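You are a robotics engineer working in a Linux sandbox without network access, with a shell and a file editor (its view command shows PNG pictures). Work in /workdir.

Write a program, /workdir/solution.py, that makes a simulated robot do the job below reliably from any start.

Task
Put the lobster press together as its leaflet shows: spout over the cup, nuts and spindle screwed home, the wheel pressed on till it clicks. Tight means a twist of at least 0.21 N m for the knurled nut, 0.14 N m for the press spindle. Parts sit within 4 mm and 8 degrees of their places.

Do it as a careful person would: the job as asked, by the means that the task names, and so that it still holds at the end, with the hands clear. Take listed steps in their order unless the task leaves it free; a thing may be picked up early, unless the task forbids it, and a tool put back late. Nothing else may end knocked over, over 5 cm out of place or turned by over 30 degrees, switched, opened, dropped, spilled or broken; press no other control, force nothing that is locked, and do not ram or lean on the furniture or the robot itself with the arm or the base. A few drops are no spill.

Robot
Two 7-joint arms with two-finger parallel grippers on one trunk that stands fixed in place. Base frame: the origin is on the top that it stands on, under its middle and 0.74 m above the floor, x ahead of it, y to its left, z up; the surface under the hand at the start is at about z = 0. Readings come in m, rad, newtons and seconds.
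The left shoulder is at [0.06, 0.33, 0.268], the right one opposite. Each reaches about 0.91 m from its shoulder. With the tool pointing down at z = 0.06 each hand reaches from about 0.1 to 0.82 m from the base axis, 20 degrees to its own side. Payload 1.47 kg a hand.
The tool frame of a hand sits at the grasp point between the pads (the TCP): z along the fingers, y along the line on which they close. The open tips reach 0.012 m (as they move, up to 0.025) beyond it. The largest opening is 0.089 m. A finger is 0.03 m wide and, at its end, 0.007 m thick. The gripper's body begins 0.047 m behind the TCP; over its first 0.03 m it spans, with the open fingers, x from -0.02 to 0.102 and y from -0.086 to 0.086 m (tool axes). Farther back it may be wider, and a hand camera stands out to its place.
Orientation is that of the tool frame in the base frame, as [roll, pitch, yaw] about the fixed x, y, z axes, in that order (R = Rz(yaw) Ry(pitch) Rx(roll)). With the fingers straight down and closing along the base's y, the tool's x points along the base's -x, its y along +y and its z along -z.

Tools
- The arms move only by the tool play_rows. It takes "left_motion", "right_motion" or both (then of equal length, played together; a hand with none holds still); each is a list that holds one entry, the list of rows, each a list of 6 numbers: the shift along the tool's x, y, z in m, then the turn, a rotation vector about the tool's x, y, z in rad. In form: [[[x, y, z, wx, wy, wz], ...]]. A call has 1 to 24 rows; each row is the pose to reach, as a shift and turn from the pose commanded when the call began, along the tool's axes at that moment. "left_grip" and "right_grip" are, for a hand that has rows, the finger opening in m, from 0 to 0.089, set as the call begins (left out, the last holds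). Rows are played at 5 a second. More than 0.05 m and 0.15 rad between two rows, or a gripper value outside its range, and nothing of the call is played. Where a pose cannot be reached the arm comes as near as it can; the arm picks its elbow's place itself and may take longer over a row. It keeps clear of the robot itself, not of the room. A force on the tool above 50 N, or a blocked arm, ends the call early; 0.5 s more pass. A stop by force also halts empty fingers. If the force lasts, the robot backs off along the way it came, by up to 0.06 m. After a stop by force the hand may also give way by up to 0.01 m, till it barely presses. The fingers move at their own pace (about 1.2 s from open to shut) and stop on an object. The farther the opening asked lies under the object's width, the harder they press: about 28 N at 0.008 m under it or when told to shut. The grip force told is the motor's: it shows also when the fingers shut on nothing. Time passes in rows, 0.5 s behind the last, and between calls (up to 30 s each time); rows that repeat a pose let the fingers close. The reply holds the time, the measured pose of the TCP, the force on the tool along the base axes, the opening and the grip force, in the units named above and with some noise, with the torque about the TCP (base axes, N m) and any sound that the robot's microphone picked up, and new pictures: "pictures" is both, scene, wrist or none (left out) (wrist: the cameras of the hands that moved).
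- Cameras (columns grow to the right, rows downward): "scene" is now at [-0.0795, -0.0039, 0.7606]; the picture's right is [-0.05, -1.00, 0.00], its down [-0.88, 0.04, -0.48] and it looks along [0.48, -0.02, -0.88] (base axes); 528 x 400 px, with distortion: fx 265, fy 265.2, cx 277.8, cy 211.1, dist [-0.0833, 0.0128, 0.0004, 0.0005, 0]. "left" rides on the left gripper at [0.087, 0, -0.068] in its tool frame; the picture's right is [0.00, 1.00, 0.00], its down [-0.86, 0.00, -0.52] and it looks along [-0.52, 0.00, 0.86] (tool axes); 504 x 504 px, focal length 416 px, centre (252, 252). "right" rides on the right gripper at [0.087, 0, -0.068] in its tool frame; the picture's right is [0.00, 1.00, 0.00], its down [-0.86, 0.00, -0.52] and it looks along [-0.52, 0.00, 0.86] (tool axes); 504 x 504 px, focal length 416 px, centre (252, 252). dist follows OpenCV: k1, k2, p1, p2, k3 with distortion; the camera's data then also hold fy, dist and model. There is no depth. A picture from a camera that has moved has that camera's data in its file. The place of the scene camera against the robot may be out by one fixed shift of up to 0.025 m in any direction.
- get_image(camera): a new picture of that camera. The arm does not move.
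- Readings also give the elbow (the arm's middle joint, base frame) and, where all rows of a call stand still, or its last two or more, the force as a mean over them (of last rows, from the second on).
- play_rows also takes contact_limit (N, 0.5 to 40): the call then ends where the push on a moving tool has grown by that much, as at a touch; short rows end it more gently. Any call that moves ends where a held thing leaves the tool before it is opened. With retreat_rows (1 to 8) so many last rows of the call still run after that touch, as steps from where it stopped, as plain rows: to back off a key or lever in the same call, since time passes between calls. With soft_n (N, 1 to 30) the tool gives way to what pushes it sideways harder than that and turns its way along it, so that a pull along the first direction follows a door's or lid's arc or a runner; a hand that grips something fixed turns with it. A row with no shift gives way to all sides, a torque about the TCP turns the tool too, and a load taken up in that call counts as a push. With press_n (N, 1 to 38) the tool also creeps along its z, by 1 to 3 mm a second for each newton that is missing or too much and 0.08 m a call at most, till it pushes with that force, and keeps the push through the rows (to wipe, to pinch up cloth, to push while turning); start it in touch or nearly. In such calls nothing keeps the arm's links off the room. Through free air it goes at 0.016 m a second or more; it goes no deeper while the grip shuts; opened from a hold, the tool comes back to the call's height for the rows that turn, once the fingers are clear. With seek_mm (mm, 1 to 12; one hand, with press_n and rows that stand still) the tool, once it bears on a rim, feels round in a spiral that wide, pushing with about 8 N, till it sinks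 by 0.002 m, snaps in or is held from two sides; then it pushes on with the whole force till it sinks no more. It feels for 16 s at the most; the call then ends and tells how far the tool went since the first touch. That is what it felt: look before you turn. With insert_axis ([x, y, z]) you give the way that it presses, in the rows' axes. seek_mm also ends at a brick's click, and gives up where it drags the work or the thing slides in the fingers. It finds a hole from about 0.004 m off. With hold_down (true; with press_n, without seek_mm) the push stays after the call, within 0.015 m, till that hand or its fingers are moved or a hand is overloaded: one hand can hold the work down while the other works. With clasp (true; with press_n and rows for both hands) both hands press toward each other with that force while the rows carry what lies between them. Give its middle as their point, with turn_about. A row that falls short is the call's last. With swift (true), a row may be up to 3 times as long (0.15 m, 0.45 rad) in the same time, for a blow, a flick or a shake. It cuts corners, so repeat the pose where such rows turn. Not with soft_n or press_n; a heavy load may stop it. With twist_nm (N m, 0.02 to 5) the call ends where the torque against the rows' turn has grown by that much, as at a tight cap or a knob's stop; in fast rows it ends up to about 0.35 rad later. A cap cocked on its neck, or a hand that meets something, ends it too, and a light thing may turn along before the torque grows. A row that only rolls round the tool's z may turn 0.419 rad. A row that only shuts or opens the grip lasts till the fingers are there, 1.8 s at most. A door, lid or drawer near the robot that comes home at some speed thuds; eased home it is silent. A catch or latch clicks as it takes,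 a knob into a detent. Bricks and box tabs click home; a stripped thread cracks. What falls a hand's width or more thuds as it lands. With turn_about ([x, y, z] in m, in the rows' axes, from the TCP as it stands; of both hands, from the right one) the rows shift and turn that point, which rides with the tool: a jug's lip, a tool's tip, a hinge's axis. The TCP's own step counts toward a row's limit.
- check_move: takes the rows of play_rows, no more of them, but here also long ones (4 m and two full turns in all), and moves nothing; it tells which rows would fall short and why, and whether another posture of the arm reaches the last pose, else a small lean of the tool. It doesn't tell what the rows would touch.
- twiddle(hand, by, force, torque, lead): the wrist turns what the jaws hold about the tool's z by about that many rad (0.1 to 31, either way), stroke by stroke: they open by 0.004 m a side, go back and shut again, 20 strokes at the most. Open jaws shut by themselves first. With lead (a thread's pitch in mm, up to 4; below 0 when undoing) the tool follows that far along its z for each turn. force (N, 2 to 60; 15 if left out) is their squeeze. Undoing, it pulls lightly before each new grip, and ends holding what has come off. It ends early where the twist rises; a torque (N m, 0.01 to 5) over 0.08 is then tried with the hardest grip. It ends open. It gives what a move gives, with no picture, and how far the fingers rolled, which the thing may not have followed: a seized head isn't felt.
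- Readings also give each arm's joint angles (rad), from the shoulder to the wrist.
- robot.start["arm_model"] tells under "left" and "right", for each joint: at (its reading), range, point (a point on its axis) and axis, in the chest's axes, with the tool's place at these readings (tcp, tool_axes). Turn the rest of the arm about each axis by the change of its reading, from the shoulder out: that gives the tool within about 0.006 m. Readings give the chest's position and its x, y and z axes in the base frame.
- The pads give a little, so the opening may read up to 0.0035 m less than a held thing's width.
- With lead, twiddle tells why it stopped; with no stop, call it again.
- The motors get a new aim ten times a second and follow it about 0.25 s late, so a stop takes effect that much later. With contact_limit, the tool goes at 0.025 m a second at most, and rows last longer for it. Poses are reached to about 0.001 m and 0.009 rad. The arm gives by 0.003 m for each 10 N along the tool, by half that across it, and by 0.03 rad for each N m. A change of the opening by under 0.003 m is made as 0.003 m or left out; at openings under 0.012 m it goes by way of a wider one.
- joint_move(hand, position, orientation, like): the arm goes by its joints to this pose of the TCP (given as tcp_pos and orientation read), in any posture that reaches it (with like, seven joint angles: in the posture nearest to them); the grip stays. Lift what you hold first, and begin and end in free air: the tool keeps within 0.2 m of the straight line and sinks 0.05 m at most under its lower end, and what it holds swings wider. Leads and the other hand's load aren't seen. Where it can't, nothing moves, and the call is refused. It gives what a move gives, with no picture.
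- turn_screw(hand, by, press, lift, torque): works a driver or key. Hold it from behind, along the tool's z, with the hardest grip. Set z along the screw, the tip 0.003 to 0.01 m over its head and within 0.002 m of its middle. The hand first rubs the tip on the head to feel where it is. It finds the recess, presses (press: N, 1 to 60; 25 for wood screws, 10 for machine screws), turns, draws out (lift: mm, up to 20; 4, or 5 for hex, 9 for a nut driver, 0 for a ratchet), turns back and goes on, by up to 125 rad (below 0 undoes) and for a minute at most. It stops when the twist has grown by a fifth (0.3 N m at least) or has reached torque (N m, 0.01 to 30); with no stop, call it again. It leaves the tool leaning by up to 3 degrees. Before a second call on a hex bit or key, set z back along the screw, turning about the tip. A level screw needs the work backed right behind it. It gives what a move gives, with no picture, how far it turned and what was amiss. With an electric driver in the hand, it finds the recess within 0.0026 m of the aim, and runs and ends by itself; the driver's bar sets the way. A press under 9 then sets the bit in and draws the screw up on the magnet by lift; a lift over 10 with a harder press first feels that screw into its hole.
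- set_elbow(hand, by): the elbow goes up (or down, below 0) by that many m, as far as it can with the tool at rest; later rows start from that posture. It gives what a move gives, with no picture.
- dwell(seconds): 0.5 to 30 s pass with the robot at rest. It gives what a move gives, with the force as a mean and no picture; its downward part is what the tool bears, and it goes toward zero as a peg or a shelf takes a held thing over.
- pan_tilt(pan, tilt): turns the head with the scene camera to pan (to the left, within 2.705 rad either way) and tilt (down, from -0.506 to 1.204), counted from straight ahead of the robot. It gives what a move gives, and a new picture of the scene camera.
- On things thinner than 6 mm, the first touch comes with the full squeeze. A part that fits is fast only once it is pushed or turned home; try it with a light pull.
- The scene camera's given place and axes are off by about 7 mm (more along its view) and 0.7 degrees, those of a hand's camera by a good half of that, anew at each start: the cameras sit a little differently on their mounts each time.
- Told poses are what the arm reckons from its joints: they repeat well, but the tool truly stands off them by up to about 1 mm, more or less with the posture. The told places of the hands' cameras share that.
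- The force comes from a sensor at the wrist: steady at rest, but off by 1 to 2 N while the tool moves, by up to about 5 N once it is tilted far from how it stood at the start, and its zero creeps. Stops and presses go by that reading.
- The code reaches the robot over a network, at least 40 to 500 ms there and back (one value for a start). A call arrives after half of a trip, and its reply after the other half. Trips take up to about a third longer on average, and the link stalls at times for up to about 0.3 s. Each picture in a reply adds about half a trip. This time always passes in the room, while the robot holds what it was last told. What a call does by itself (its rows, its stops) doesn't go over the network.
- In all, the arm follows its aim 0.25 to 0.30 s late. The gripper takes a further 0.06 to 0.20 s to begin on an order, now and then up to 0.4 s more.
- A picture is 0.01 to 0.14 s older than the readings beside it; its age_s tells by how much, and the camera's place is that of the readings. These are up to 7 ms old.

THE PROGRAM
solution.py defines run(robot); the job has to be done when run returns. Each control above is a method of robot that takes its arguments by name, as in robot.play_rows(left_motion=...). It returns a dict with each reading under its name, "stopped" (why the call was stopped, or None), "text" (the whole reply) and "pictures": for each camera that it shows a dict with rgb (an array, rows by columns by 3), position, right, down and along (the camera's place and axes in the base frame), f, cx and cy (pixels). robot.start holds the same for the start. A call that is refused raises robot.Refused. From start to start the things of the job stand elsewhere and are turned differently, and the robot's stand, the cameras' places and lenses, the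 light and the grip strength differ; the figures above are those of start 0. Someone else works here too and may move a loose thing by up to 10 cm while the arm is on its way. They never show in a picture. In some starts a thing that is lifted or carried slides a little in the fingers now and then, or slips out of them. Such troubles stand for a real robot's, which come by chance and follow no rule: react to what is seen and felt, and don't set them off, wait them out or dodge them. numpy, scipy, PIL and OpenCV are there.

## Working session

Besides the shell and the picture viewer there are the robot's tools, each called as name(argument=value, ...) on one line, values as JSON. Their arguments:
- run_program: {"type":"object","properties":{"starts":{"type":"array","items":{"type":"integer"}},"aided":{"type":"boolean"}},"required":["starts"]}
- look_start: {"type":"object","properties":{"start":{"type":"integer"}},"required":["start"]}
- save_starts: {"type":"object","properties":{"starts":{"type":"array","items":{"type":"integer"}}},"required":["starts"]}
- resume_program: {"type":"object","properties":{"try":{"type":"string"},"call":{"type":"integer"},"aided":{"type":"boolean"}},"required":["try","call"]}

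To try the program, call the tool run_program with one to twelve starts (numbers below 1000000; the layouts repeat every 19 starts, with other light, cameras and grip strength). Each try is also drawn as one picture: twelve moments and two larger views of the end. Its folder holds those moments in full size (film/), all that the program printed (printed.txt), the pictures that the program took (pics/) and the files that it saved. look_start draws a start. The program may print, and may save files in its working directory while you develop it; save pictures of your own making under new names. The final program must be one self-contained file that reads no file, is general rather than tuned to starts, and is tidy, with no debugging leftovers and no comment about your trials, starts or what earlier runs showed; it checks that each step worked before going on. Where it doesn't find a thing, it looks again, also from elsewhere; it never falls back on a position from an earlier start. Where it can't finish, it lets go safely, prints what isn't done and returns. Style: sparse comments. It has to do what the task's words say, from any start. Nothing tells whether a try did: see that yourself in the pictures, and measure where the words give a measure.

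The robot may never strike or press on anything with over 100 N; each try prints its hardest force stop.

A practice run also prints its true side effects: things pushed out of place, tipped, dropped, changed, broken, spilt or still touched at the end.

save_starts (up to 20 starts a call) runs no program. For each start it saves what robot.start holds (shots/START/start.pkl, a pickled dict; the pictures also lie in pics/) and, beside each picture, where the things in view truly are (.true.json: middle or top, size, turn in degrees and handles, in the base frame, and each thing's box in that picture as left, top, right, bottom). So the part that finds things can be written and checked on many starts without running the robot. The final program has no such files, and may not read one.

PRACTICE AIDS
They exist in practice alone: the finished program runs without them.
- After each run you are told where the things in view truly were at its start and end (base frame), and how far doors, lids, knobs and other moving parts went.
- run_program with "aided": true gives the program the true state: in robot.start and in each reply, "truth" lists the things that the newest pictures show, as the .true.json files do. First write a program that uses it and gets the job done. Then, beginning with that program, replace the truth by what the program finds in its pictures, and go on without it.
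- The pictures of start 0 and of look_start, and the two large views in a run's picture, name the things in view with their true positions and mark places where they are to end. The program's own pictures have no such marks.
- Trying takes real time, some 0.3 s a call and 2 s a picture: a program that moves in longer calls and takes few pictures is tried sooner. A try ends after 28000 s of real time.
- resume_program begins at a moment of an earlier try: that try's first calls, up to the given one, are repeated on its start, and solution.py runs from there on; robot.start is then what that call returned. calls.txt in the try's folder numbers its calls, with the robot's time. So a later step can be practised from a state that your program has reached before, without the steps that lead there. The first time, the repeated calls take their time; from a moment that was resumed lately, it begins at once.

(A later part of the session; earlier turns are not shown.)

View /workdir/tmp/show.png

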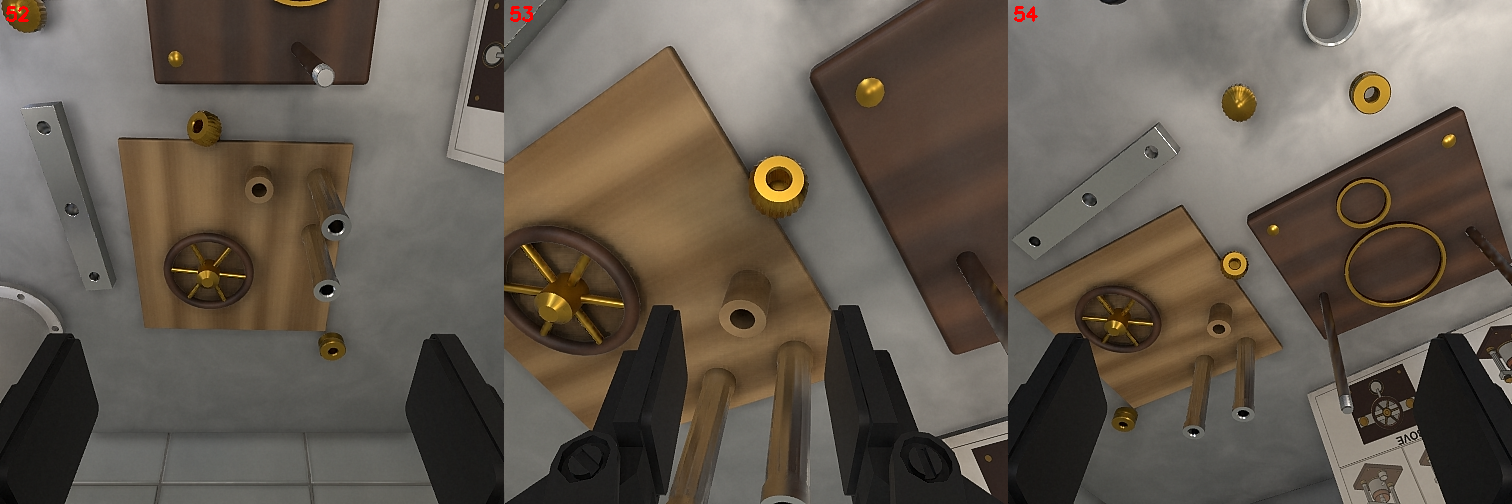

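```bash
cd /workdir; grep -A34 "DROPPED nut true (\[0.296" runs/035_start17/log.txt | cut -c1-200; echo ......; grep -A28 "DROPPED wheel true (\[0.518" runs/035_start3/log.txt | cut -c1-200
```

```text
DROPPED nut true ([0.296, 0.127, 0.013], 180) found ('nut', [0.2969, 0.1262, 0.0158], 17, 0.724) from base 0.0 # 434
== nut left cost 0.18 tilt 0.0 direct False doubt 0.003 to 0.0 [0.3833, 0.22, 0.0] # 434
   confirm [1.2, -0.7, -0.6] 0.67 [0.6697] 0.001 0.97 82
   confirm [-0.087, -0.0061, 0.3633] 0.667 [0.6323, 0.7067] 0.0 0.866 83
    gripped # 443 t 819.2 [0.3, -0.3, -0.6] [3.0, 0.0, -4.0] F [0.3, 1.1, 0.2] gap 5.6 []
   inhand [0.5853, 0.6546, 0.5336] [-3.9, 0.7, 0.8] 0.695 31.083 84
   inhand [0.6518, 0.7242, 0.4767] [-6.3, 0.3, 0.9] 0.717 33.754 84
   TRUE-before [-0.5021, -0.4724, -0.0506] TRUE-est [-1.1, -1.1, -0.6] tilt true 0 est 0.3
STAGED nut ([0.296, 0.127, 0.013], 180) [0.3833, 0.22, 0.0]
== nut left cost 0.0 tilt 0.0 direct False doubt 0.003 to 0.0 [0.3833, 0.22, 0.0] # 456
   confirm [0.4948, -0.9619, -0.6802] 0.654 [0.6541] 0.001 0.97 86
   confirm [0.1464, -0.0081, 0.249] 0.673 [0.6471, 0.6995] 0.001 0.865 87
    gripped # 465 t 864.8 [-0.3, 0.1, 0.0] [2.0, -3.0, -1.0] F [0.1, 1.0, -0.1] gap 5.6 []
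   inhand [0.4511, 0.5584, 0.4441] [-6.2, 2.5, 0.6] 0.679 28.804 88
   inhand [0.5212, 0.6302, 0.4436] [-9.8, 2.6, 0.6] 0.719 33.705 88
   TRUE-before [-0.6658, -0.8501, 0.3194] TRUE-est [-1.1, -1.4, -0.1] tilt true 1 est 0.5
STAGED nut ([0.296, 0.127, 0.013], 180) [0.3833, 0.22, 0.0]
== nut left cost 0.0 tilt 0.0 direct False doubt 0.003 to 0.0 [0.3833, 0.22, 0.0] # 476
   confirm [0.8, -1.1, -0.2] 0.667 [0.6669] 0.001 0.97 90
   confirm [-0.0182, 0.1318, -0.1931] 0.664 [0.6372, 0.6937] 0.002 0.862 91
    gripped # 485 t 908.5 [-0.4, -0.1, -0.1] [-1.0, 1.0, -4.0] F [0.2, 0.8, 0.2] gap 5.6 []
   inhand [0.3317, 0.6495, 0.5051] [-4.8, 2.3, 0.5] 0.681 29.323 92
   inhand [0.3757, 0.7387, 0.565] [-8.2, 2.7, 0.5] 0.711 32.99 92
   TRUE-before [-0.6, -1.3, -0.5] TRUE-est [-1.0, -1.9, -1.0] tilt true 1 est 0.4
STAGED nut ([0.296, 0.127, 0.013], 180) [0.3833, 0.22, 0.0]
== nut left cost 0.001 tilt 0.0 direct False doubt 0.003 to 0.0 [0.3833, 0.22, 0.0] # 498
   confirm [1.5, -1.0, -0.6] 0.674 [0.6737] 0.001 0.97 94
   confirm [0.1161, -0.1748, -0.0742] 0.672 [0.6431, 0.7034] 0.001 0.867 95
    gripped # 507 t 955.1 [-0.1, 0.1, -0.2] [6.0, 0.0, -2.0] F [0.0, 1.0, 0.1] gap 5.6 []
   inhand [0.677, 0.7171, 0.0665] [-3.3, 2.2, 0.9] 0.712 33.098 96
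   inhand [0.74, 0.7924, 0.0411] [-5.1, 2.6, 0.9] 0.733 35.681 96
   TRUE-before [0.3105, -0.3635, -0.3158] TRUE-est [-0.4, -1.1, -0.4] tilt true 0 est 0.4
STAGED nut ([0.296, 0.127, 0.013], 180) [0.3833, 0.22, 0.0]
== nut left cost 0.0 tilt 0.0 direct False doubt 0.003 to 0.0 [0.3833, 0.22, 0.0] # 518
   confirm [0.8543, -0.6988, -0.4642] 0.666 [0.6658] 0.001 0.964 98
......
DROPPED wheel true ([0.518, -0.329, 0.014], 180) found ('wheel', [0.5178, -0.3284, 0.0132], 180, 0.796) from base 0.237 # 61
== wheel right cost 0.052 tilt 0.0 direct False doubt 0.003 to 0.0 [0.39, -0.36, 0.0] # 61
   confirm [0.9848, -0.5748, 0.0066] 0.72 [0.7203] 0.0 1.0 15
   confirm [-0.0691, -0.1063, -0.1281] 0.721 [0.7198, 0.7089] 0.0 1.0 16
    gripped # 70 t 182.4 [0.1, 0.3, 0.2] [-1.0, -1.0, -1.0] F [-0.1, 0.3, 0.2] gap 28.8 []
   inhand [0.2666, -0.0796, -0.6186] [0.0404, -0.109, 0.0212] 0.621 13.125 17
   inhand [0.6, -0.1, -1.0] [0.4, 2.0, 0.2] 0.636 14.203 17
   TRUE-before [0.0826, -0.2238, -0.7166] TRUE-est [-0.184, -0.1442, -0.098] tilt true 0 est 0.0
STAGED wheel ([0.518, -0.329, 0.014], 180) [0.39, -0.36, 0.0]
== wheel right cost 0.12 tilt 0.0 direct False doubt 0.003 to 0.0 [0.39, -0.36, 0.0] # 83
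   confirm [-0.0928, -0.2741, -0.1324] 0.734 [0.7337] 0.0 1.0 19
   confirm [0.0415, -0.0101, -0.2614] 0.739 [0.7271, 0.7368] 0.0 1.0 20
    gripped # 92 t 229.1 [-0.1, 0.2, -0.3] [-0.0, 11.0, 3.0] F [-0.8, 0.2, 0.5] gap 28.8 []
   inhand [0.1284, 0.0194, -0.4059] [0.0928, 0.1808, -0.0078] 0.634 14.441 21
   inhand [0.4743, 0.019, -0.8108] [1.1, 3.5, -0.1] 0.63 14.63 21
   TRUE-before [-1.3, -0.4, -0.6] TRUE-est [-1.4, -0.5, -0.2] tilt true 1 est 0.7
STAGED wheel ([0.518, -0.329, 0.014], 180) [0.39, -0.36, 0.0]
== wheel right cost 0.121 tilt 0.0 direct False doubt 0.003 to 0.0 [0.39, -0.36, 0.0] # 105
   confirm [0.96, -0.2665, -0.2326] 0.739 [0.7387] 0.0 1.0 23
   confirm [0.0724, -0.0208, -0.0376] 0.738 [0.7383, 0.7235] 0.0 1.0 24
    gripped # 114 t 274.9 [-0.0, -0.3, 0.2] [0.0, 1.0, -6.0] F [-0.2, 0.2, 0.3] gap 28.8 []
   inhand [0.0957, -0.0497, -0.6393] [0.1227, 0.1463, -0.0073] 0.643 15.229 25
   inhand [0.3105, -0.0543, -0.8678] [2.0, 6.9, -0.1] 0.654 15.934 25
   TRUE-before [-0.2319, -0.1339, 0.0796] TRUE-est [-0.3276, -0.0841, 0.7189] tilt true 0 est 0.1
STAGED wheel ([0.518, -0.329, 0.014], 180) [0.39, -0.36, 0.0]
== wheel right cost 0.12 tilt 0.0 direct False doubt 0.003 to 0.0 [0.39, -0.36, 0.0] # 127
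   confirm [0.6895, -0.4977, -0.175] 0.708 [0.7076] 0.0 1.0 27
   confirm [-0.1034, 0.0167, 0.1706] 0.715 [0.698, 0.7175] 0.0 1.0 28
    gripped # 136 t 319.5 [0.5, 0.1, 0.1] [-0.0, -2.0, -2.0] F [-0.3, -0.2, 0.5] gap 28.8 []
```

```bash
cd /workdir; grep -A48 "DROPPED wheel true (\[0.156" runs/035_start5/log.txt | grep -v -E "inhand|TRUE" | cut -c1-220
```

```text
DROPPED wheel true ([0.156, 0.099, 0.014], 180) found ('wheel', [0.156, 0.0989, 0.0134], 180, 0.834) from base 0.172 # 62
== wheel right cost 2.411 tilt 3.141 direct False doubt 0.003 to 1.222 [0.19, 0.2327, 0.0425] # 62
   confirm [-0.0041, -0.0831, -0.0397] 0.74 [0.7397] 3.141 0.848 15
   confirm [-0.0111, 0.0523, 0.0638] 0.742 [0.7395, 0.7395] 3.141 0.917 16
    gripped # 73 t 178.6 [-0.6, 0.3, 0.1] [-2.0, -1.0, -1.0] F [0.4, -0.4, 0.4] gap 23.9 []
  swing 77 None [-0.097, -0.0179, 0.1091, 0.0055, -0.0252, -0.0245, 0.0065]
STAGED wheel ([0.186, 0.239, 0.014], 180) [0.19, 0.2327, 0.0425]
  swing 91 None [-0.0555, 0.0021, 0.0501, -0.0, 0.0033, 0.0169, 0.0037]
  swing 92 None [-0.1255, 0.0001, 0.1263, 0.0, -0.0057, -0.0009, 0.0078]
  search views 19 20 cpu 4.121 t 225.4 [('wheel', [186.6, 238.8, 14.1], 3.142, 0.857)] missing []
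== wheel right cost 2.793 tilt 3.142 direct False doubt 0.003 to 1.222 [0.19, 0.2327, 0.0425] # 99
   confirm [-0.273, 0.8647, -0.509] 0.77 [0.7696] 3.139 0.845 21
   confirm [0.0412, -0.023, -0.0009] 0.74 [0.7694, 0.7041] 3.139 0.916 22
    gripped # 108 t 249.8 [-0.1, 0.1, -0.3] [1.0, -2.0, 5.0] F [-0.3, -0.3, -0.2] gap 0.0 []
!! The wheel: the fingers missed it. # 110
== wheel left cost 2.823 tilt 3.139 direct False doubt 0.003 to 1.222 [0.19, 0.2327, 0.0425] # 110
  swing 112 None [0.0995, 0.0011, -0.0925, 0.0011, -0.0125, -0.0065, 0.0078]
   confirm [-2.8, -4.3, -0.3] 0.053 [0.0525] 3.142 0.605 23
!! The wheel: is no longer where it was. # 117
  search views 24 25 cpu 3.694 t 284.4 [('wheel', [258.7, 277.7, 13.6], 3.141, 0.841)] missing []
== wheel left cost 2.689 tilt 3.141 direct False doubt 0.003 to 1.222 [0.19, 0.2327, 0.0425] # 125
   confirm [-0.4609, -0.0777, -0.1728] 0.748 [0.7477] 3.14 0.672 26
   confirm [0.1559, 0.0839, 0.2248] 0.71 [0.7085, 0.7071] 3.141 0.825 27
    gripped # 134 t 307.7 [0.3, 0.6, 0.1] [-0.0, 3.0, -7.0] F [-0.6, 0.0, -0.3] gap 23.9 []
  REFUSED 137 joint_move joint_move was refused (it found no way there; nothing moved)
  swing 138 None [-0.0643, 0.0005, 0.0621, 0.0009, 0.0025, -0.0037, -0.0102]
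  swing 139 None [-0.0877, 0.01, 0.0811, -0.0003, 0.005, -0.0054, -0.0154]
  swing 139 None [-0.0877, 0.01, 0.0811, -0.0003, 0.005, -0.0054, -0.0154]
STAGED wheel ([0.189, 0.138, 0.116], 92) [0.19, 0.2327, 0.0425]
  call 152 joint_move t 337.2 None thud
  swing 152 None [-0.064, 0.0176, 0.039, 0.003, 0.0326, -0.0128, -0.037]
  swing 159 None [0.0639, 0.005, -0.073, -0.0042, 0.014, 0.0047, -0.0091]
  swing 171 None [-0.1582, 0.0051, 0.149, 0.0033, 0.0173, -0.0019, -0.0105]
  swing 179 None [0.1133, -0.0028, -0.11, 0.0017, -0.0026, -0.0016, 0.0014]
  swing 186 None [-0.0921, -0.0006, 0.09, 0.0003, -0.0006, 0.0014, -0.0034]
  swing 186 None [-0.0921, -0.0006, 0.09, 0.0003, -0.0006, 0.0014, -0.0034]
  swing 189 None [-0.061, 0.004, 0.049, 0.0006, 0.0165, -0.0044, -0.0124]
  search views 30 41 cpu 21.37 t 414.0 [] missing ['wheel']
  swing 199 None [-0.0989, 0.0076, 0.1075, -0.0106, -0.0075, 0.0102, 0.0109]
  swing 212 None [-0.0914, -0.0153, 0.105, 0.0046, -0.0234, -0.0055, 0.0206]
  swing 218 None [0.0798, 0.01, -0.09, -0.003, 0.0182, 0.0009, -0.0118]
  swing 241 None [0.0216, -0.0232, -0.1095, -0.007, 0.0801, -0.0019, -0.0269]
  swing 242 None [0.0093, -0.034, -0.0743, 0.0098, 0.0641, -0.0295, -0.0198]
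```

```bash
cd /workdir; grep -E "== wheel.*tilt (3|2)\.|STAGED wheel|DROPPED wheel.*180|!! The wheel" runs/035_start{2,7,16}/log.txt | cut -c1-170; grep -n "WHEEL = " -A8 src/b_tparts.py; grep -A22 "DROPPED foot true (\[0.409, -0.07" runs/035_start3/log.txt | grep -v -E "inhand|TRUE|swing" | cut -c1-200
```

```text
runs/035_start2/log.txt:DROPPED wheel true ([0.233, 0.099, 0.014], 180) found ('wheel', [0.2327, 0.0993, 0.014], 180, 0.856) from base 0.144 # 68
runs/035_start2/log.txt:== wheel right cost 2.294 tilt 3.141 direct False doubt 0.003 to 1.222 [0.5427, 0.16, 0.0425] # 68
runs/035_start2/log.txt:STAGED wheel ([0.42, 0.19, 0.014], 0) [0.5427, 0.16, 0.0425]
runs/035_start7/log.txt:DROPPED wheel true ([0.55, -0.443, 0.014], 180) found ('wheel', [0.55, -0.4434, 0.0129], 180, 0.795) from base 0.26 # 359
runs/035_start7/log.txt:== wheel right cost 2.614 tilt 3.141 direct False doubt 0.003 to 1.222 [0.1373, -0.22, 0.0425] # 359
runs/035_start7/log.txt:STAGED wheel ([0.228, -0.217, 0.118], 80) [0.1373, -0.22, 0.0425]
runs/035_start7/log.txt:== wheel right cost 3.207 tilt 3.141 direct False doubt 0.003 to 1.222 [0.1373, -0.22, 0.0425] # 397
runs/035_start7/log.txt:STAGED wheel ([0.147, -0.219, 0.02], 159) [0.1373, -0.22, 0.0425]
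runs/035_start7/log.txt:== wheel right cost 2.703 tilt 3.142 direct False doubt 0.003 to 1.222 [0.1373, -0.22, 0.0425] # 429
runs/035_start7/log.txt:STAGED wheel ([0.228, -0.223, 0.119], 85) [0.1373, -0.22, 0.0425]
runs/035_start7/log.txt:== wheel right cost 3.107 tilt 3.142 direct False doubt 0.003 to 1.222 [0.1373, -0.22, 0.0425] # 460
runs/035_start7/log.txt:STAGED wheel ([0.244, -0.252, 0.019], 12) [0.1373, -0.22, 0.0425]
runs/035_start16/log.txt:DROPPED wheel true ([0.537, -0.324, 0.014], 180) found ('wheel', [0.5365, -0.3237, 0.0129], 180, 0.75) from base 0.173 # 315
runs/035_start16/log.txt:== wheel right cost 3.15 tilt 3.141 direct False doubt 0.003 to 1.222 [0.15, -0.2927, 0.0425] # 315
runs/035_start16/log.txt:!! The wheel: it is out of reach. # 325
runs/035_start16/log.txt:== wheel right cost 3.12 tilt 2.793 direct False doubt 0.003 to 1.012 [0.15, -0.2914, 0.0364] # 336
runs/035_start16/log.txt:!! The wheel: is no longer where it was. # 340
runs/035_start16/log.txt:== wheel right cost 2.882 tilt 3.142 direct False doubt 0.003 to 1.222 [0.15, -0.2927, 0.0425] # 347
runs/035_start16/log.txt:!! The wheel: it is out of reach. # 357
runs/035_start16/log.txt:== wheel right cost 3.119 tilt 2.793 direct False doubt 0.003 to 1.012 [0.15, -0.2914, 0.0364] # 368
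runs/035_start16/log.txt:!! The wheel: it is out of reach. # 378
54:BASE, BOARD, LEAFLET, BRIDGE, WHEEL = make_base(), make_board(), make_leaflet(), make_bridge(), make_wheel()
55-CUP = vessel("cup", 20.05, 21.3, 30.8, "steel", 2)
56-POT_BODY = vessel("pot", 45.85, 45.85, 65.7, "steel", 3)
57-SPOUT = Shape("spout", [Tube([(47, 0, 42.3), (63, 0, 47), (74.1, 0, 43)], 4.3)],
58-              [Pose((74.1, 0, 43), rot([0, 1.92, 0]))(hoop(4.3, 0))], math.tau)
59-POT = Shape("pot", POT_BODY.solids + SPOUT.solids, [line / MM for line in POT_BODY.lines + SPOUT.lines],
60-            math.tau, 3, POT_BODY.tips)
61-BASKET = vessel("basket", 41, 41, 81.8, "copper", 3)
62-RAM = Shape("ram", [Lathe([(0, 0), (35.3, 0), (36.3, 1), (36.3, 6), (8.9, 10), (8.9, 79), (14, 79), (14, 95.7),
DROPPED foot true ([0.409, -0.07, 0.016], 90) found ('foot', [0.4091, -0.0702, 0.0153], 90, 0.721) from base 0.001 # 595
!! The foot: can't be grasped as it lies. # 595
  search views 113 114 cpu 3.044 t 1203.3 [('foot', [409.2, -70.2, 15.2], 1.571, 0.738)] missing []
!! The foot: can't be grasped as it lies. # 601
  search views 115 116 cpu 2.849 t 1219.7 [('foot', [409.4, -70.0, 15.5], 1.571, 0.688)] missing []
!! The foot: can't be grasped as it lies. # 607
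  search views 117 118 cpu 3.039 t 1235.3 [('foot', [409.5, -69.8, 15.5], 1.571, 0.689)] missing []
!! The foot: can't be grasped as it lies. # 613
  search views 119 120 cpu 2.504 t 1251.5 [('foot', [409.0, -70.2, 15.6], 1.571, 0.682)] missing []
!! The foot: can't be grasped as it lies. # 619
  search views 121 122 cpu 3.262 t 1267.5 [('foot', [409.7, -70.0, 15.7], 1.571, 0.663)] missing []
== shove foot right [0.3782, -0.0685, 0.0395] [0.4391, -0.0911, 0.0395] # 625
!! The foot: can't be grasped as it lies. # 630
  search views 123 124 cpu 2.423 t 1299.7 [('foot', [409.1, -70.6, 16.0], 1.571, 0.721)] missing []
== shove foot right [0.3777, -0.0689, 0.0399] [0.4385, -0.0918, 0.0399] # 638
!! The foot: can't be grasped as it lies. # 643
  search views 125 126 cpu 2.511 t 1328.9 [('foot', [409.2, -70.0, 15.6], 1.571, 0.722)] missing []
```

```bash
cd /workdir; cat src/f_hand.py
```

```text
# ---------------------------------------------------------------- moving a hand

WIDE = 0.089
CRUISE = 0.125


class Hopeless(Exception):
    """The job can't be finished."""


class Setback(Exception):
    """A step didn't work out and may be tried afresh."""


class Refusal(Setback):
    """The robot wouldn't carry out a call."""


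class Moved(Setback):
    """A part lies otherwise than was planned for."""


class Lost(Setback):
    """A part is no longer where it was."""

    def __init__(self, shape, near, reason):
        super().__init__(reason)
        self.shape, self.near = shape, near


def glide(a, b, step=0.036):
    """Rows from pose a to pose b, easing in and out."""
    shift, turn = a.gap_to(b)
    count = math.ceil(max(shift / step, turn / 0.135) + 1e-6)
    pace = np.r_[0.35, 0.7, np.ones(count - 2), 0.65, 0.3] if count > 1 else np.array([0.65, 0.35])
    return [a.toward(b, s) for s in np.cumsum(pace) / pace.sum()]


def backed(tool, distance):
    """The tool drawn back: along its fingers for the first bit, then upward."""
    first = min(distance, 0.03)
    return tool.shifted(-first * tool.axis + (distance - first) * UP)


def way_out(tool):
    return [tool, backed(tool, 0.03), backed(tool, 0.075)]


def waywardness(path):
    """The cost of a path on which the arm may swing its elbow out, as it does when folded up with the wrist straight."""
    folded = path[:, 3] - 2.8 - 0.17 * np.abs(path[:, 5])
    return 20 * max(folded.max(), 0) + 4 * max(np.ptp(path[:, 2]) - 0.4, 0)


class Router:
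    """Finds a way for one arm in joint space. Close to a tight start or goal it makes do with less room."""
    LEVERS = vec(0.55, 0.6, 0.45, 0.5, 0.25, 0.28, 0.12)
    RANDOM = np.random.default_rng(0)

    def __init__(self, hand, spare):
        self.hand, self.arm, self.world, self.spare = hand, hand.arm, hand.world, spare
        self.outline, self.other, self.poise = hand.outline(), hand.other.body(), 0.1

    def margins(self, postures):
        """What each posture has to spare: at the links, round the hand, under it, beside the open pot and in tilt."""
        p, R = self.arm.tools(postures)
        balls = self.outline.on(p, R)
        aside = norm((p - self.world.base.pose.p)[:, :2]) - (0.07 if self.hand.held and self.world.placed else 0.0)
        return np.c_[self.hand.elbow_room(postures, self.other) - 0.012 - self.spare, self.world.clearance(balls) - 0.022,
                     balls.lowest() - CRUISE - 5 * self.spare, aside, -self.poise * (R[:, 2, 2] + 0.65)]

    def stem(self, q, cost):
        """(cost, rise, posture) for a few postures straight above q."""
        pose = self.arm.tool(q)
        path = self.arm.follow(q, [pose.raised(0.02 * i) for i in range(1, 14)])
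        margins = self.margins(path)
        clear = (margins[:, :2] >= np.minimum(margins[0, :2] - 0.002, (-0.008 - self.spare, -0.019))).all(1)
        count = np.argmin(np.r_[clear, False])
        costs = cost + 0.02 * np.arange(count) + 0.2 * (np.arange(count) > 0) - 25 * np.minimum(margins[:count], 0).sum(1)
        picks = {min(costs.argmin() + more, count - 1) for more in (0, 3, 7, 11)}
        return [(costs[i], 0.02 * i, path[i]) for i in sorted(picks)]

    def advance(self, a, b):
        """The farthest posture on the line from a to b that the arm gets to."""
        count = 3 + int(norm((b - a) * self.LEVERS) / 0.018)
        line = a + (0.5 - 0.5 * np.cos(np.linspace(0, math.pi, count)))[:, None] * (b - a)
        for first in range(1, count, 16):
            some = line[first:first + 16]
            away = self.arm.tools(some)[0][:, None] - self.places
            turned, level = norm((some[:, None] - self.ends) * self.LEVERS), norm(away[..., :2])
            rising = np.stack([0.04 * turned, 0.08 * turned, 0.25 * level, 0.5 * level, 0.04 * turned], -1)
            good = (self.margins(some) >= np.minimum((self.allowed + rising).min(1), 0)).all(1)
            if not good.all():
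                return line[first + good.argmin() - 1]
        return b

    def grow(self, tree, target):
        branch = tree[np.argmin(norm((np.array([b[-1] for b in tree]) - target) * self.LEVERS))]
        reached = self.advance(branch[-1], target)
        if reached is target or norm((reached - branch[-1]) * self.LEVERS) > 0.015:
            tree.append([*branch, reached])
            return tree[-1]
        return None

    def explore(self, starts, goals):
        """Grows trees of ways from both ends until they meet."""
        trees, random = ([[q] for q in starts], [[q] for q in goals]), self.RANDOM
        for i in range(400):
            tree, opposite = trees[i % 2], trees[1 - i % 2]
            a, b = (t[random.integers(len(t))][-1] for t in (tree, opposite))
            target = a + random.uniform() ** 2 * (b - a) + random.normal(0, random.uniform(0.03, 0.25), 7) / self.LEVERS
            branch = self.grow(tree, np.clip(target, self.arm.limits[:, 0] + 0.08, self.arm.limits[:, 1] - 0.08))
            meeting = branch and self.grow(opposite, branch[-1])
            if meeting and meeting[-1] is branch[-1]:
                return self.shorten((branch + meeting[-2::-1])[::-1 if i % 2 else 1])
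        return None

    def shorten(self, way):
        for _ in range(3):
            dense = [q for a, b in zip(way, way[1:]) for q in (a, (2 * a + b) / 3, (a + 2 * b) / 3)] + way[-1:]
            way, i = dense[:1], 0
            while i < len(dense) - 1:
                i = next((k for k in range(len(dense) - 1, i + 1, -1) if self.advance(dense[i], dense[k]) is dense[k]), i + 1)
                way.append(dense[i])
            way.reverse()
        return way[::-1]

    def find(self, arrivals, rising):
        """How far to rise first, and the postures that then lead to a place above one of the arrivals."""
        starts = self.stem(self.hand.q, 0.0) if rising else [(0.0, 0.0, self.hand.q)]
        goals = [end for cost, q in arrivals for end in self.stem(q, 0.4 * cost)]
        pairs = sorted(itertools.product(starts, goals), key=lambda p: p[0][0] + p[1][0] + norm((p[0][2] - p[1][2]) * self.LEVERS))
        self.ends = np.array([end[2] for end in starts + goals])
        for self.poise in (0.1, 0.0):
            self.places, self.allowed = self.arm.tools(self.ends)[0], self.margins(self.ends) - 0.002
            for (_, rise, a), (_, _, b) in pairs[:24]:
                if self.advance(a, b) is b:
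                    return rise, [b]
            way = self.explore([end[2] for end in starts], [end[2] for end in goals])
            if way is not None:
                return next(rise for _, rise, q in starts if q is way[0]), way[1:]
        self.hand.dead_ends += [q for _, q in arrivals]
        raise Setback("there is no clear way for the arm")


class Hand:
    def __init__(self, name, link, world):
        self.name, self.link, self.world = name, link, world
        self.arm = Arm(link.state["arm_model"][name], np.array(link.state["chest position"]))
        self.mount = self.pose.inv() @ told_pose(link.state["pictures"][name])
        self.held = self.other = self.site = self.lens = None
        self.parked, self.pinch, self.dead_ends = False, 0.0, []

    def reading(self, key):
        return np.array(self.link.state[f"{self.name}_{key}"], float)

    @property
    def pose(self):
        return Pose(self.reading("tcp_pos"), Rotation.from_euler("xyz", self.reading("orientation")).as_matrix())

    @property
    def q(self):
        return self.reading("joint angles")

    @property
    def gap(self):
        return float(self.reading("finger_gap"))

    def body(self, q=None):
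        q = self.q if q is None else q
        links = Balls(self.arm.balls(q[None]), self.arm.radii)
        return links + gripper_balls(WIDE, fingers=False).at(self.arm.tool(q))

    def trunk(self):
        return Balls(self.arm.balls(self.q[None])[:, TRUNK_BALLS], self.arm.radii[TRUNK_BALLS])

    def outline(self, gap=None, fingers=True):
        balls = gripper_balls(self.gap if gap is None else gap, fingers)
        if self.held is None:
            return balls
        dots = self.held.dots[::1 if fingers else 5]
        return balls + Balls(dots, np.zeros(len(dots)))

    def act(self, control, **arguments):
        """Moves the hand; gives the reason if the robot stopped early."""
        self.parked = False
        stopped = self.link.call(control, **arguments).get("stopped")
        if self.held is not None and (self.gap < self.pinch - 0.004 or "left the tool" in (stopped or "")):
            held, self.held = self.held, None
            raise Lost(held.shape, self.pose(held.middle), "slipped out of the fingers")
        return stopped

    def play(self, poses, grip=None, **options):
        if grip is not None:
            options[f"{self.name}_grip"] = float(min(grip, WIDE))
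        for i in range(0, len(poses), 24):
            back = self.pose.inv()
            rows = [[float(x) for x in (*d.p, *rotvec(d.R))] for d in (back @ pose for pose in poses[i:i + 24])]
            stopped = self.act("play_rows", **{f"{self.name}_motion": [rows]}, **options)
            if stopped:
                return stopped
        return None

    def move(self, goal, step=0.03, **options):
        stopped = self.play(glide(self.pose, goal, step), **options)
        return stopped or ("the arm fell short" if self.pose.gap_to(goal)[0] > 0.008 else None)

    def settle(self, goal):
        """Moves to the goal and takes out what is left of the error."""
        for _ in range(3):
            self.move(goal)
            shift, turn = self.pose.gap_to(goal)
            if shift < 0.0006 and turn < 0.006:
                break

    def sink(self, height, step, limit):
        """Goes straight down to a height, or until something pushes back."""
        start = self.pose
        count = max(2, math.ceil((start.p[2] - height) / step))
        return self.play([start.raised((height - start.p[2]) * (i + 1) / count) for i in range(count)], contact_limit=limit)

    def seek(self, force, width):
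        return self.play([self.pose] * 4, press_n=force, seek_mm=width, insert_axis=(-UP @ self.pose.R).tolist())

    def lift(self):
        """Takes a load straight up till it is free, or back along the fingers where something overhangs."""
        def room(pose):
            path = self.arm.follow(self.q, [pose])
            return min(self.world.clearance(self.outline().at(pose))[0], self.elbow_room(path)[-1], 0.004 * len(path) - 0.004)

        for pose in sorted((self.pose.raised(0.04), backed(self.pose, 0.04)), key=lambda p: -room(p)):
            if not self.move(pose, step=0.012):
                break
        for _ in range(4):
            if self.world.base.distance(self.pose(self.held.dots)).min() < 0.004:
                self.move(self.pose.raised(0.04), step=0.012)

    def relax(self):
        """Gives way to the sideways force on the tool."""
        self.link.call("dwell", seconds=0.5)
        push = self.reading("contact_force") * [1, 1, 0]
        self.move(self.pose.shifted(np.clip(0.00015 * push, -0.002, 0.002) + 0.001 * UP))

    def grip(self, gap):
        self.play([self.pose], grip=gap)

    def look(self):
        picture = self.link.call("get_image", camera=self.name)["pictures"][self.name]
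        view = View(picture, self.pose @ self.mount)
        view.mount_on(self.pose, self.mount, self.gap)
        view.robot = self.other.body() + self.trunk()
        return view

    def elbow_room(self, postures, other=None):
        """The least clearance in each posture: of the links from the room, and of links and hand from the robot."""
        centres, radii, world = self.arm.balls(postures), self.arm.radii, self.world
        links = Balls(centres[:, TRUNK_BALLS.stop:], radii[TRUNK_BALLS.stop:])
        hand = self.outline(0.06, fingers=False).on(*self.arm.tools(postures))
        limb, end = links + hand, Balls(centres[:, WRIST_BALLS], radii[WRIST_BALLS]) + hand
        own = norm(end.centres[:, :, None] - centres[:, None, :13]) - radii[:13] - end.radii[:, None]
        return np.min([world.clearance(links), links.lowest() - 0.02, own.min((1, 2)) - 0.018,
                       (world.walls(centres[:, 4:9] + UP) - radii[4:9]).min(1) + 0.005 - 0.5 * world.doubt,
                       ((other or self.other.body()).distance(limb.centres) - limb.radii).min(1) - 0.025], 0)

    def postures_for(self, pose, other=None):
        """(cost, posture) for the postures that reach the pose, the roomy and relaxed ones first."""
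        postures = self.arm.postures(pose)
        if not len(postures):
            return []
        room, slack = self.elbow_room(postures, other), self.arm.slack(postures)
        cost = 0.3 * np.abs(postures[:, 2]) + 40 * (0.04 - room) + 3 * np.maximum(0.45 - slack, 0)
        cost += sum(1.5 * (norm(((postures - q) * Router.LEVERS)[:, :4]) < 0.4) for q in self.dead_ends)
        return [(cost[i], postures[i]) for i in np.argsort(cost) if room[i] > 0 and slack[i] > 0.05]

    def arrivals(self, way, other=None, limit=math.inf, spare=0.0):
        """(cost, posture) for a few postures at the way's first pose from which the hand can go on to its last."""
        back, swings = [pose for a, b in zip(way[::-1], way[-2::-1]) for pose in glide(a, b, 0.05)], []
        for cost, q in self.postures_for(way[-1], other):
            if cost < limit and all(abs(q[2] - swing) > 0.3 for swing in swings):
                path = self.arm.follow(q, back)
                if len(path) > len(back) and min(self.elbow_room(path, other).min(), self.arm.slack(path).min() / 15) > spare:
                    swings.append(q[2])
                    yield cost + waywardness(path), path[-1]

    def strain(self, way, other, limit):
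        return next(self.arrivals(way, other, limit, 0.006), (math.inf,))[0]

    def swing_to(self, q):
        """A move by the joints, in pieces that the robot accepts and that stay near the straight line."""
        line, pose = np.linspace(self.q, q, 9), self.arm.tool(q)
        p = self.arm.tools(line)[0]
        if norm(p - np.linspace(p[0], p[-1], 9)).max() > 0.14 or min(p[0, 2], p[-1, 2]) - p[:, 2].min() > 0.03:
            return self.swing_to(line[4]) or self.swing_to(q)
        try:
            stopped = self.act("joint_move", hand=self.name, position=pose.p.tolist(), like=q.tolist(),
                               orientation=Rotation.from_matrix(pose.R).as_euler("xyz").tolist())
        except Refusal:
            if np.abs(q - line[0]).max() > 0.25:
                return self.swing_to(line[4]) or self.swing_to(q)
            stopped = self.move(pose)
        if stopped:
            back = line[0] - self.q
            self.move(self.arm.tool(self.q + back * min(1, 0.05 / (norm(back * Router.LEVERS) + 1e-6))), step=0.012)
            return stopped
        astray = norm(np.diff(self.arm.balls(np.array([q, self.q])), axis=0)).max() > 0.05
        return "the arm took another posture" if astray else None

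    def go(self, arrivals):
        """Takes the arm to one of the arrivals or a little above it; after any trouble by a wider way."""
        trouble, rising = "it is out of reach", True
        for spare in (0.0, 0.01, 0.02) if arrivals else ():
            rise, way = Router(self, spare).find(arrivals, rising)
            trouble = rise and self.move(self.pose.raised(rise), step=0.036)
            rising = not trouble
            for q in way:
                if not trouble and np.abs(q - self.q).max() > 0.01:
                    trouble = self.swing_to(q)
            if not trouble:
                return
        raise Setback(trouble)

    def travel(self, goal, onward=(), grip=None):
        self.go(list(itertools.islice(self.arrivals([goal, *onward]), 3)))
        if grip is not None and abs(grip - self.gap) > 0.0008:
            if abs(grip - self.gap) < 0.0035:
                self.grip(grip - 0.01)
            self.grip(grip)
        trouble = self.move(goal)
        if trouble:
            raise Setback(trouble)

    def parking(self):
        """(cost, posture) for postures out of the other arm's way."""
        y, side, foot = self.world.base.pose.p[1], self.arm.side, self.arm.foot
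        for (out, reach), yaw in itertools.product(((0.42, 0.42), (0.42, 0.34), (0.33, 0.38), (0.27, 0.32)), (1.6, -1.6)):
            aside = max(y + SIDE_WALL + 0.19, side * max(side * y + out, out))
            ahead = math.sqrt(max(reach ** 2 - (aside - foot[1]) ** 2, 0.2 ** 2))
            pose = Pose((foot[0] + ahead, aside, 0.41), tool_down(side * yaw))
            if self.world.clearance(self.outline().at(pose))[0] > 0.02:
                yield from self.postures_for(pose, self.other.trunk())[:1]

    def parked_body(self):
        return self.body() if self.parked else self.body(next(self.parking(), (0, None))[1])

    def park(self):
        if not self.parked:
            self.go(list(itertools.islice(self.parking(), 2)))
            self.parked = True


class Link:
    """The robot's controls, with the newest of every reading."""

    def __init__(self, robot):
        self.robot, self.state, self.sounds = robot, dict(robot.start), []

    def call(self, control, **arguments):
        try:
            reply = getattr(self.robot, control)(**arguments)
        except self.robot.Refused as refusal:
            raise Refusal(f"{control} was refused ({refusal})") from refusal
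        self.state.update(reply)
        self.sounds.append(str(reply.get("heard", "")))
        return reply
```

```bash
cd /workdir; sed -n 1,53p src/b_tparts.py | grep -A9 "def make_wheel"; sed -n 62,78p src/b_tparts.py; grep -A3 "== shove foot" runs/035_start3/log.txt | cut -c1-200 | head -8; sed -n '624,631p' runs/035_start3/calls.txt | cut -c1-250; grep -B3 -A8 "The wheel: it is out of reach. # 325" runs/035_start16/log.txt | cut -c1-200; grep -n "wheel" runs/035_start16/log.txt | sed -n 8,30p | cut -c1-160; cat dev/data.py; cat src/e_world.py
```

```text
def make_wheel():
    hub = Lathe([(0, 0), (11.9, 0), (11.9, 22), (6, 27), (0, 27)], stuff="brass")
    spokes = [Tube([heading(a) * r + UP * 8.8 for r in (12, 39.5)], 2.5, "brass") for a in np.radians(range(30, 360, 60))]
    rim = Torus(43.9, 8.8, 4.7, "dark")
    return Shape("wheel", [rim, hub, *spokes], rings((11.9, 22), (11.9, 0), (5.9, 0)), math.pi / 3, 2.5, (160, 180))


RAM = Shape("ram", [Lathe([(0, 0), (35.3, 0), (36.3, 1), (36.3, 6), (8.9, 10), (8.9, 79), (14, 79), (14, 95.7),
                           (12.5, 97.2), (0, 97.2)])],
            rings((36.3, 0.7), (36.3, 6), (14, 79), (12.5, 97.2)), step=2.5, tips=(104, 180))
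FOOT = Shape("foot", [Lathe([(6.5, 0), (15, 0), (15.8, 1), (15.8, 17), (15, 18), (6.6, 18), (5.6, 17), (5.6, 1)],
                            stuff="brass")],
             rings((15, 18), (6.6, 18), (15.8, 17), (15.8, 1), (15, 0), (6.6, 0)), step=1.5, tips=(90,))
COLUMN = Shape("column", [Lathe([(6.6, 0), (11.5, 0), (11.5, 6), (10.5, 7), (10.5, 93), (11.5, 94), (11.5, 99.8),
                                 (6.6, 99.8), (5.5, 98.6), (5.5, 1.2)])],
               rings((11.5, 0), (11.5, 99.8), (6.6, 0), (6.6, 99.8), (5.5, 98.6), (5.5, 1.2)), tips=(90,))
NUT = Shape("nut", [Lathe([(6.1, 0), (11.8, 0), (14.55, 3.5), (14.55, 15.8), (9.5, 20), (5, 24), (0, 25), (0, 14), (5.1, 14),
                           (5.1, 1)], stuff="brass")], rings((14.55, 15.8), (11.8, 0), (5.1, 1)), step=1.5, tips=(90, 135),
            telltale=lambda points: (norm(points[:, :2]) < 0.006) & (points[:, 2] < 0.002), blunt=rings((14.55, 3.5)))
SPINDLE = Shape("spindle", [Lathe([(0, 0), (4.2, 0), (5.9, 3), (5.9, 28.2), (0, 28.2)]),
                            Lathe([(0, 28.2), (13.7, 28.2), (13.7, 42.4), (0, 42.4)], stuff="brass"),
                            Lathe([(0, 42.4), (4.85, 42.4), (4.85, 56.7), (3.7, 57.7), (0, 57.7)])],
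                rings((4.2, 0), (13.7, 28.2), (13.7, 42.4), (3.7, 57.7)), step=1.5, tips=(74, 90, 122, 180))
KIT = {BASKET: 1, WHEEL: 1, POT: 1, BRIDGE: 1, RAM: 1, COLUMN: 2, SPINDLE: 1, FOOT: 2, NUT: 2, CUP: 1}
== shove foot right [0.3782, -0.0685, 0.0395] [0.4391, -0.0911, 0.0395] # 625
!! The foot: can't be grasped as it lies. # 630
  search views 123 124 cpu 2.423 t 1299.7 [('foot', [409.1, -70.6, 16.0], 1.571, 0.721)] missing []
== shove foot right [0.3777, -0.0689, 0.0399] [0.4385, -0.0918, 0.0399] # 638
!! The foot: can't be grasped as it lies. # 643
  search views 125 126 cpu 2.511 t 1328.9 [('foot', [409.2, -70.0, 15.6], 1.571, 0.722)] missing []
!! The foot: can't be grasped as it lies. # 651
--
624 1267.5 s play_rows
625 1267.7 s get_image
626 1277.8 s joint_move
627 1279.8 s play_rows
628 1281.3 s play_rows
629 1285.7 s play_rows
630 1288.1 s play_rows
631 1291.0 s play_rows
   confirm [0.5629, -0.6719, 0.6178] 0.727 [0.7271] 3.14 0.835 62
   confirm [0.0529, -0.2403, 0.2348] 0.69 [0.6916, 0.6848] 3.141 0.914 63
    gripped # 324 t 661.9 [0.1, -1.7, 0.5] [1.0, 0.0, -1.0] F [-0.4, -2.1, 2.4] gap 24.1 []
!! The wheel: it is out of reach. # 325
   inhand [0.5, -0.1, 1.1] [0.7, 2.1, -0.8] 0.458 2.496 64
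   inhand [0.5096, 0.0076, -0.6795] [0.2, -23.4, 0.3] 0.679 42.961 64
   TRUE-before [-0.5651, 0.5196, -0.6192] TRUE-est [-1.1, 0.5, 0.1] tilt true 161 est 161.4
== wheel right cost 3.12 tilt 2.793 direct False doubt 0.003 to 1.012 [0.15, -0.2914, 0.0364] # 336
   confirm [0.3, -1.8, -0.4] 0.266 [0.2657] 2.793 0.961 65
!! The wheel: is no longer where it was. # 340
  swing 345 None [-0.0912, 0.0016, 0.098, 0.0003, -0.0089, 0.0006, 0.0095]
  search views 66 67 cpu 4.416 t 700.5 [('wheel', [529.8, -343.9, 13.3], 3.142, 0.832)] missing []
131:  search views 60 61 cpu 4.542 t 636.2 [('wheel', [536.5, -323.7, 12.9], 3.141, 0.75)] missing []
132:DROPPED wheel true ([0.537, -0.324, 0.014], 180) found ('wheel', [0.5365, -0.3237, 0.0129], 180, 0.75) from base 0.173 # 315
133:== wheel right cost 3.15 tilt 3.141 direct False doubt 0.003 to 1.222 [0.15, -0.2927, 0.0425] # 315
138:!! The wheel: it is out of reach. # 325
142:== wheel right cost 3.12 tilt 2.793 direct False doubt 0.003 to 1.012 [0.15, -0.2914, 0.0364] # 336
144:!! The wheel: is no longer where it was. # 340
146:  search views 66 67 cpu 4.416 t 700.5 [('wheel', [529.8, -343.9, 13.3], 3.142, 0.832)] missing []
147:== wheel right cost 2.882 tilt 3.142 direct False doubt 0.003 to 1.222 [0.15, -0.2927, 0.0425] # 347
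151:!! The wheel: it is out of reach. # 357
155:== wheel right cost 3.119 tilt 2.793 direct False doubt 0.003 to 1.012 [0.15, -0.2914, 0.0364] # 368
159:!! The wheel: it is out of reach. # 378
164:  search views 74 75 cpu 4.539 t 800.8 [('wheel', [319.7, -415.0, 28.1], 0.236, 0.654)] missing []
165:== wheel right cost 0.125 tilt 0.236 direct True doubt 0.003 to 0.0 [0.3358, -0.0459, 0.1714] # 399
172:GOT wheel attempts 5 calls 96
exec(open('/workdir/dev/all.py').read()); exec(open('/workdir/dev/pnp.py').read()); exec(open('/workdir/dev/offline.py').read()); exec(open('/workdir/dev/aid.py').read())
def dataset(run,snapf=None):
    """job (restored), views, truth dicts"""
    d=f'/workdir/runs/{run}'; n=int(run.split('start')[1])
    job,more=offline(snapf or sorted(glob.glob(d+'/s*.pkl'))[0],n%19); views=[]; truth={}
    H={h.name:h for h in job.hands}
    for f in sorted(glob.glob(d+'/v*.pkl')):
        c=pk(f); h=H[c['hand']]; job.link.state.update(c['state']); job.link.state['pictures']={h.name:c}
        v=View(c,h.pose@h.mount); v.mount_on(h.pose,h.mount,h.gap); v.hand=h.name; v.n=int(f[-7:-4]); v.state=c['state']; v.held=c.get('held'); v.truth=c.get('truth')
        v.robot=h.other.body()+Balls(h.arm.balls(h.q[None])[:,TRUNK_BALLS],h.arm.radii[TRUNK_BALLS]); views.append(v)
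        for t in c.get('truth') or []:
            if t['name'] in TN: truth[(t['name'],tuple(t['centre']))]=t
    return job,views,list(truth.values())
def tcentre(t):
    p=vec(*t['centre'])
    if TN[t['name']] is POT: p-=0.015*heading(math.radians(t['yaw'])-math.pi/2)
    return p
SURVEYS=['016_start1','016_start2']+[f'017_start{i}' for i in (24,25,28,31,32,35)]


# ---------------------------------------------------------------- what is where

CAMERA = vec(0.087, 0, -0.068)
MAST = Thing(Shape("mast", [Lathe([(0, 0), (57, 0), (57, 100), (0, 100)]), Block((-100, -26, 75), (86, 26, 125)),
                            Tube([(0, 0, 110), (-100, 0, 560), (-100, 0, 760)], 40)], [], math.tau, 8), Pose())
# The room as seen from the press, which is fixed to the bench: side wall, back wall, end of the bench.
SIDE_WALL, BACK_WALL, BENCH_END = -0.595, 0.36, 0.62
BENCH_FRONT = -0.08


class Balls:
    def __init__(self, centres, radii):
        self.centres, self.radii = centres, radii

    def __add__(self, other):
        return Balls(np.concatenate([self.centres, other.centres], -2), np.r_[self.radii, other.radii])

    def at(self, *poses):
        return Balls(np.array([pose(self.centres) for pose in poses]), self.radii)

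    def on(self, p, R):
        return Balls(self.centres @ R.transpose(0, 2, 1) + p[:, None], self.radii)

    def distance(self, points):
        apart = cdist(points.reshape(-1, 3), self.centres.reshape(-1, 3)) - self.radii
        return apart.min(1).reshape(points.shape[:-1])

    def lowest(self):
        return (self.centres[..., 2] - self.radii).min(-1)

    def hides(self, points, eye):
        way, offsets = points - eye, self.centres.reshape(-1, 3) - eye
        s = np.clip(way @ offsets.T / (norm(way) ** 2)[:, None], 0, 1)
        return (norm(s[..., None] * way[:, None] - offsets) < self.radii).any(1)


def gripper_balls(gap, fingers=True):
    half, tip = gap / 2 / MM, tip_depth(gap) / MM
    out, back = (np.interp(gap, [0, 0.032, 0.089], v) for v in ([54, 68, 88], [-40, -47, -68]))
    side = [(0, out - 10, back - 3, 14), (0, (out + 30) / 2, (back - 93) / 2, 14), (5, 11, -69, 23), (5, 32, -69, 23),
            (3, 22, -100, 35), (0, 17, -130, 40), (-44, 9, -96, 19), (-44, 9, -112, 19), (0, 12, -172, 44)]
    side += [(x, half + 12, tip - 48, 12) for x in (-5, 5)] + [(0, (half + out) / 2, (tip + back - 51) / 2, 13)]
    if fingers:
        side += [(x, half + 3.25, tip - z, 3.3) for x in (-12.7, -6.3, 0, 6.3, 12.7) for z in (3.3, 9, 16, 24, 33)]
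        side += [(x, half + 7.5, tip - z, 6) for x in (-3, 3) for z in (17, 28, 39)]
    side = np.array(side)
    balls = np.vstack([side, side * [1, -1, 1, 1], [(94, 0, -83, 24), (68, 0, -101, 11), (52, 0, -112, 11)]]) * MM
    return Balls(balls[:, :3], balls[:, 3])


class World:
    def __init__(self):
        self.base = self.board = self.leaflet = None
        self.loose, self.placed = [], []
        self.doubt = 0.03

    def things(self, but=None):
        known = [MAST, self.base, self.board, self.leaflet, *self.placed, *self.loose]
        return [t for t in known if t is not None and t is not but]

    def missing(self, shape):
        return KIT[shape] - sum(t.shape is shape for t in self.loose + self.placed)

    def walls(self, points):
        x, y, z = np.moveaxis(self.base.pose.local(points), -1, 0)
        beyond = np.maximum(np.maximum(BENCH_END - y, z - 0.3), 0.14 - points[..., 0])
        return np.minimum(np.minimum(y - SIDE_WALL, BACK_WALL - x), beyond)

    def floor(self, points):
        """The height of the top under each point; NaN off the bench."""
        height = np.zeros(len(points))
        for thing in (self.board, self.base):
            if thing is not None:
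                plate = thing.shape.solids[0]
                height[plate.distance(thing.pose.local(points * [1, 1, 0] + 0.005 * UP)) < 0] = plate.high[2]
        y = self.base.pose.local(points)[:, 1]
        return np.where((self.walls(points) > 0.01) & (y < BENCH_END) & (points[:, 0] > BENCH_FRONT), height, np.nan)

    def clearance(self, balls, but=None):
        """How far each set of balls stays from everything except the table top, up to 4 cm."""
        points, radii = balls.centres, np.broadcast_to(balls.radii, balls.centres.shape[:-1])
        room = np.minimum(self.walls(points) - 0.012 - self.doubt - radii, 0.04)
        for thing in self.things(but):
            near = norm(points - thing.middle) < thing.shape.size + radii + 0.04
            if near.any():
                spare = 0.006 if thing.shape is LEAFLET else 0.0
                room[near] = np.minimum(room[near], thing.distance(points[near]) - radii[near] - spare)
        return room.min(-1)
```

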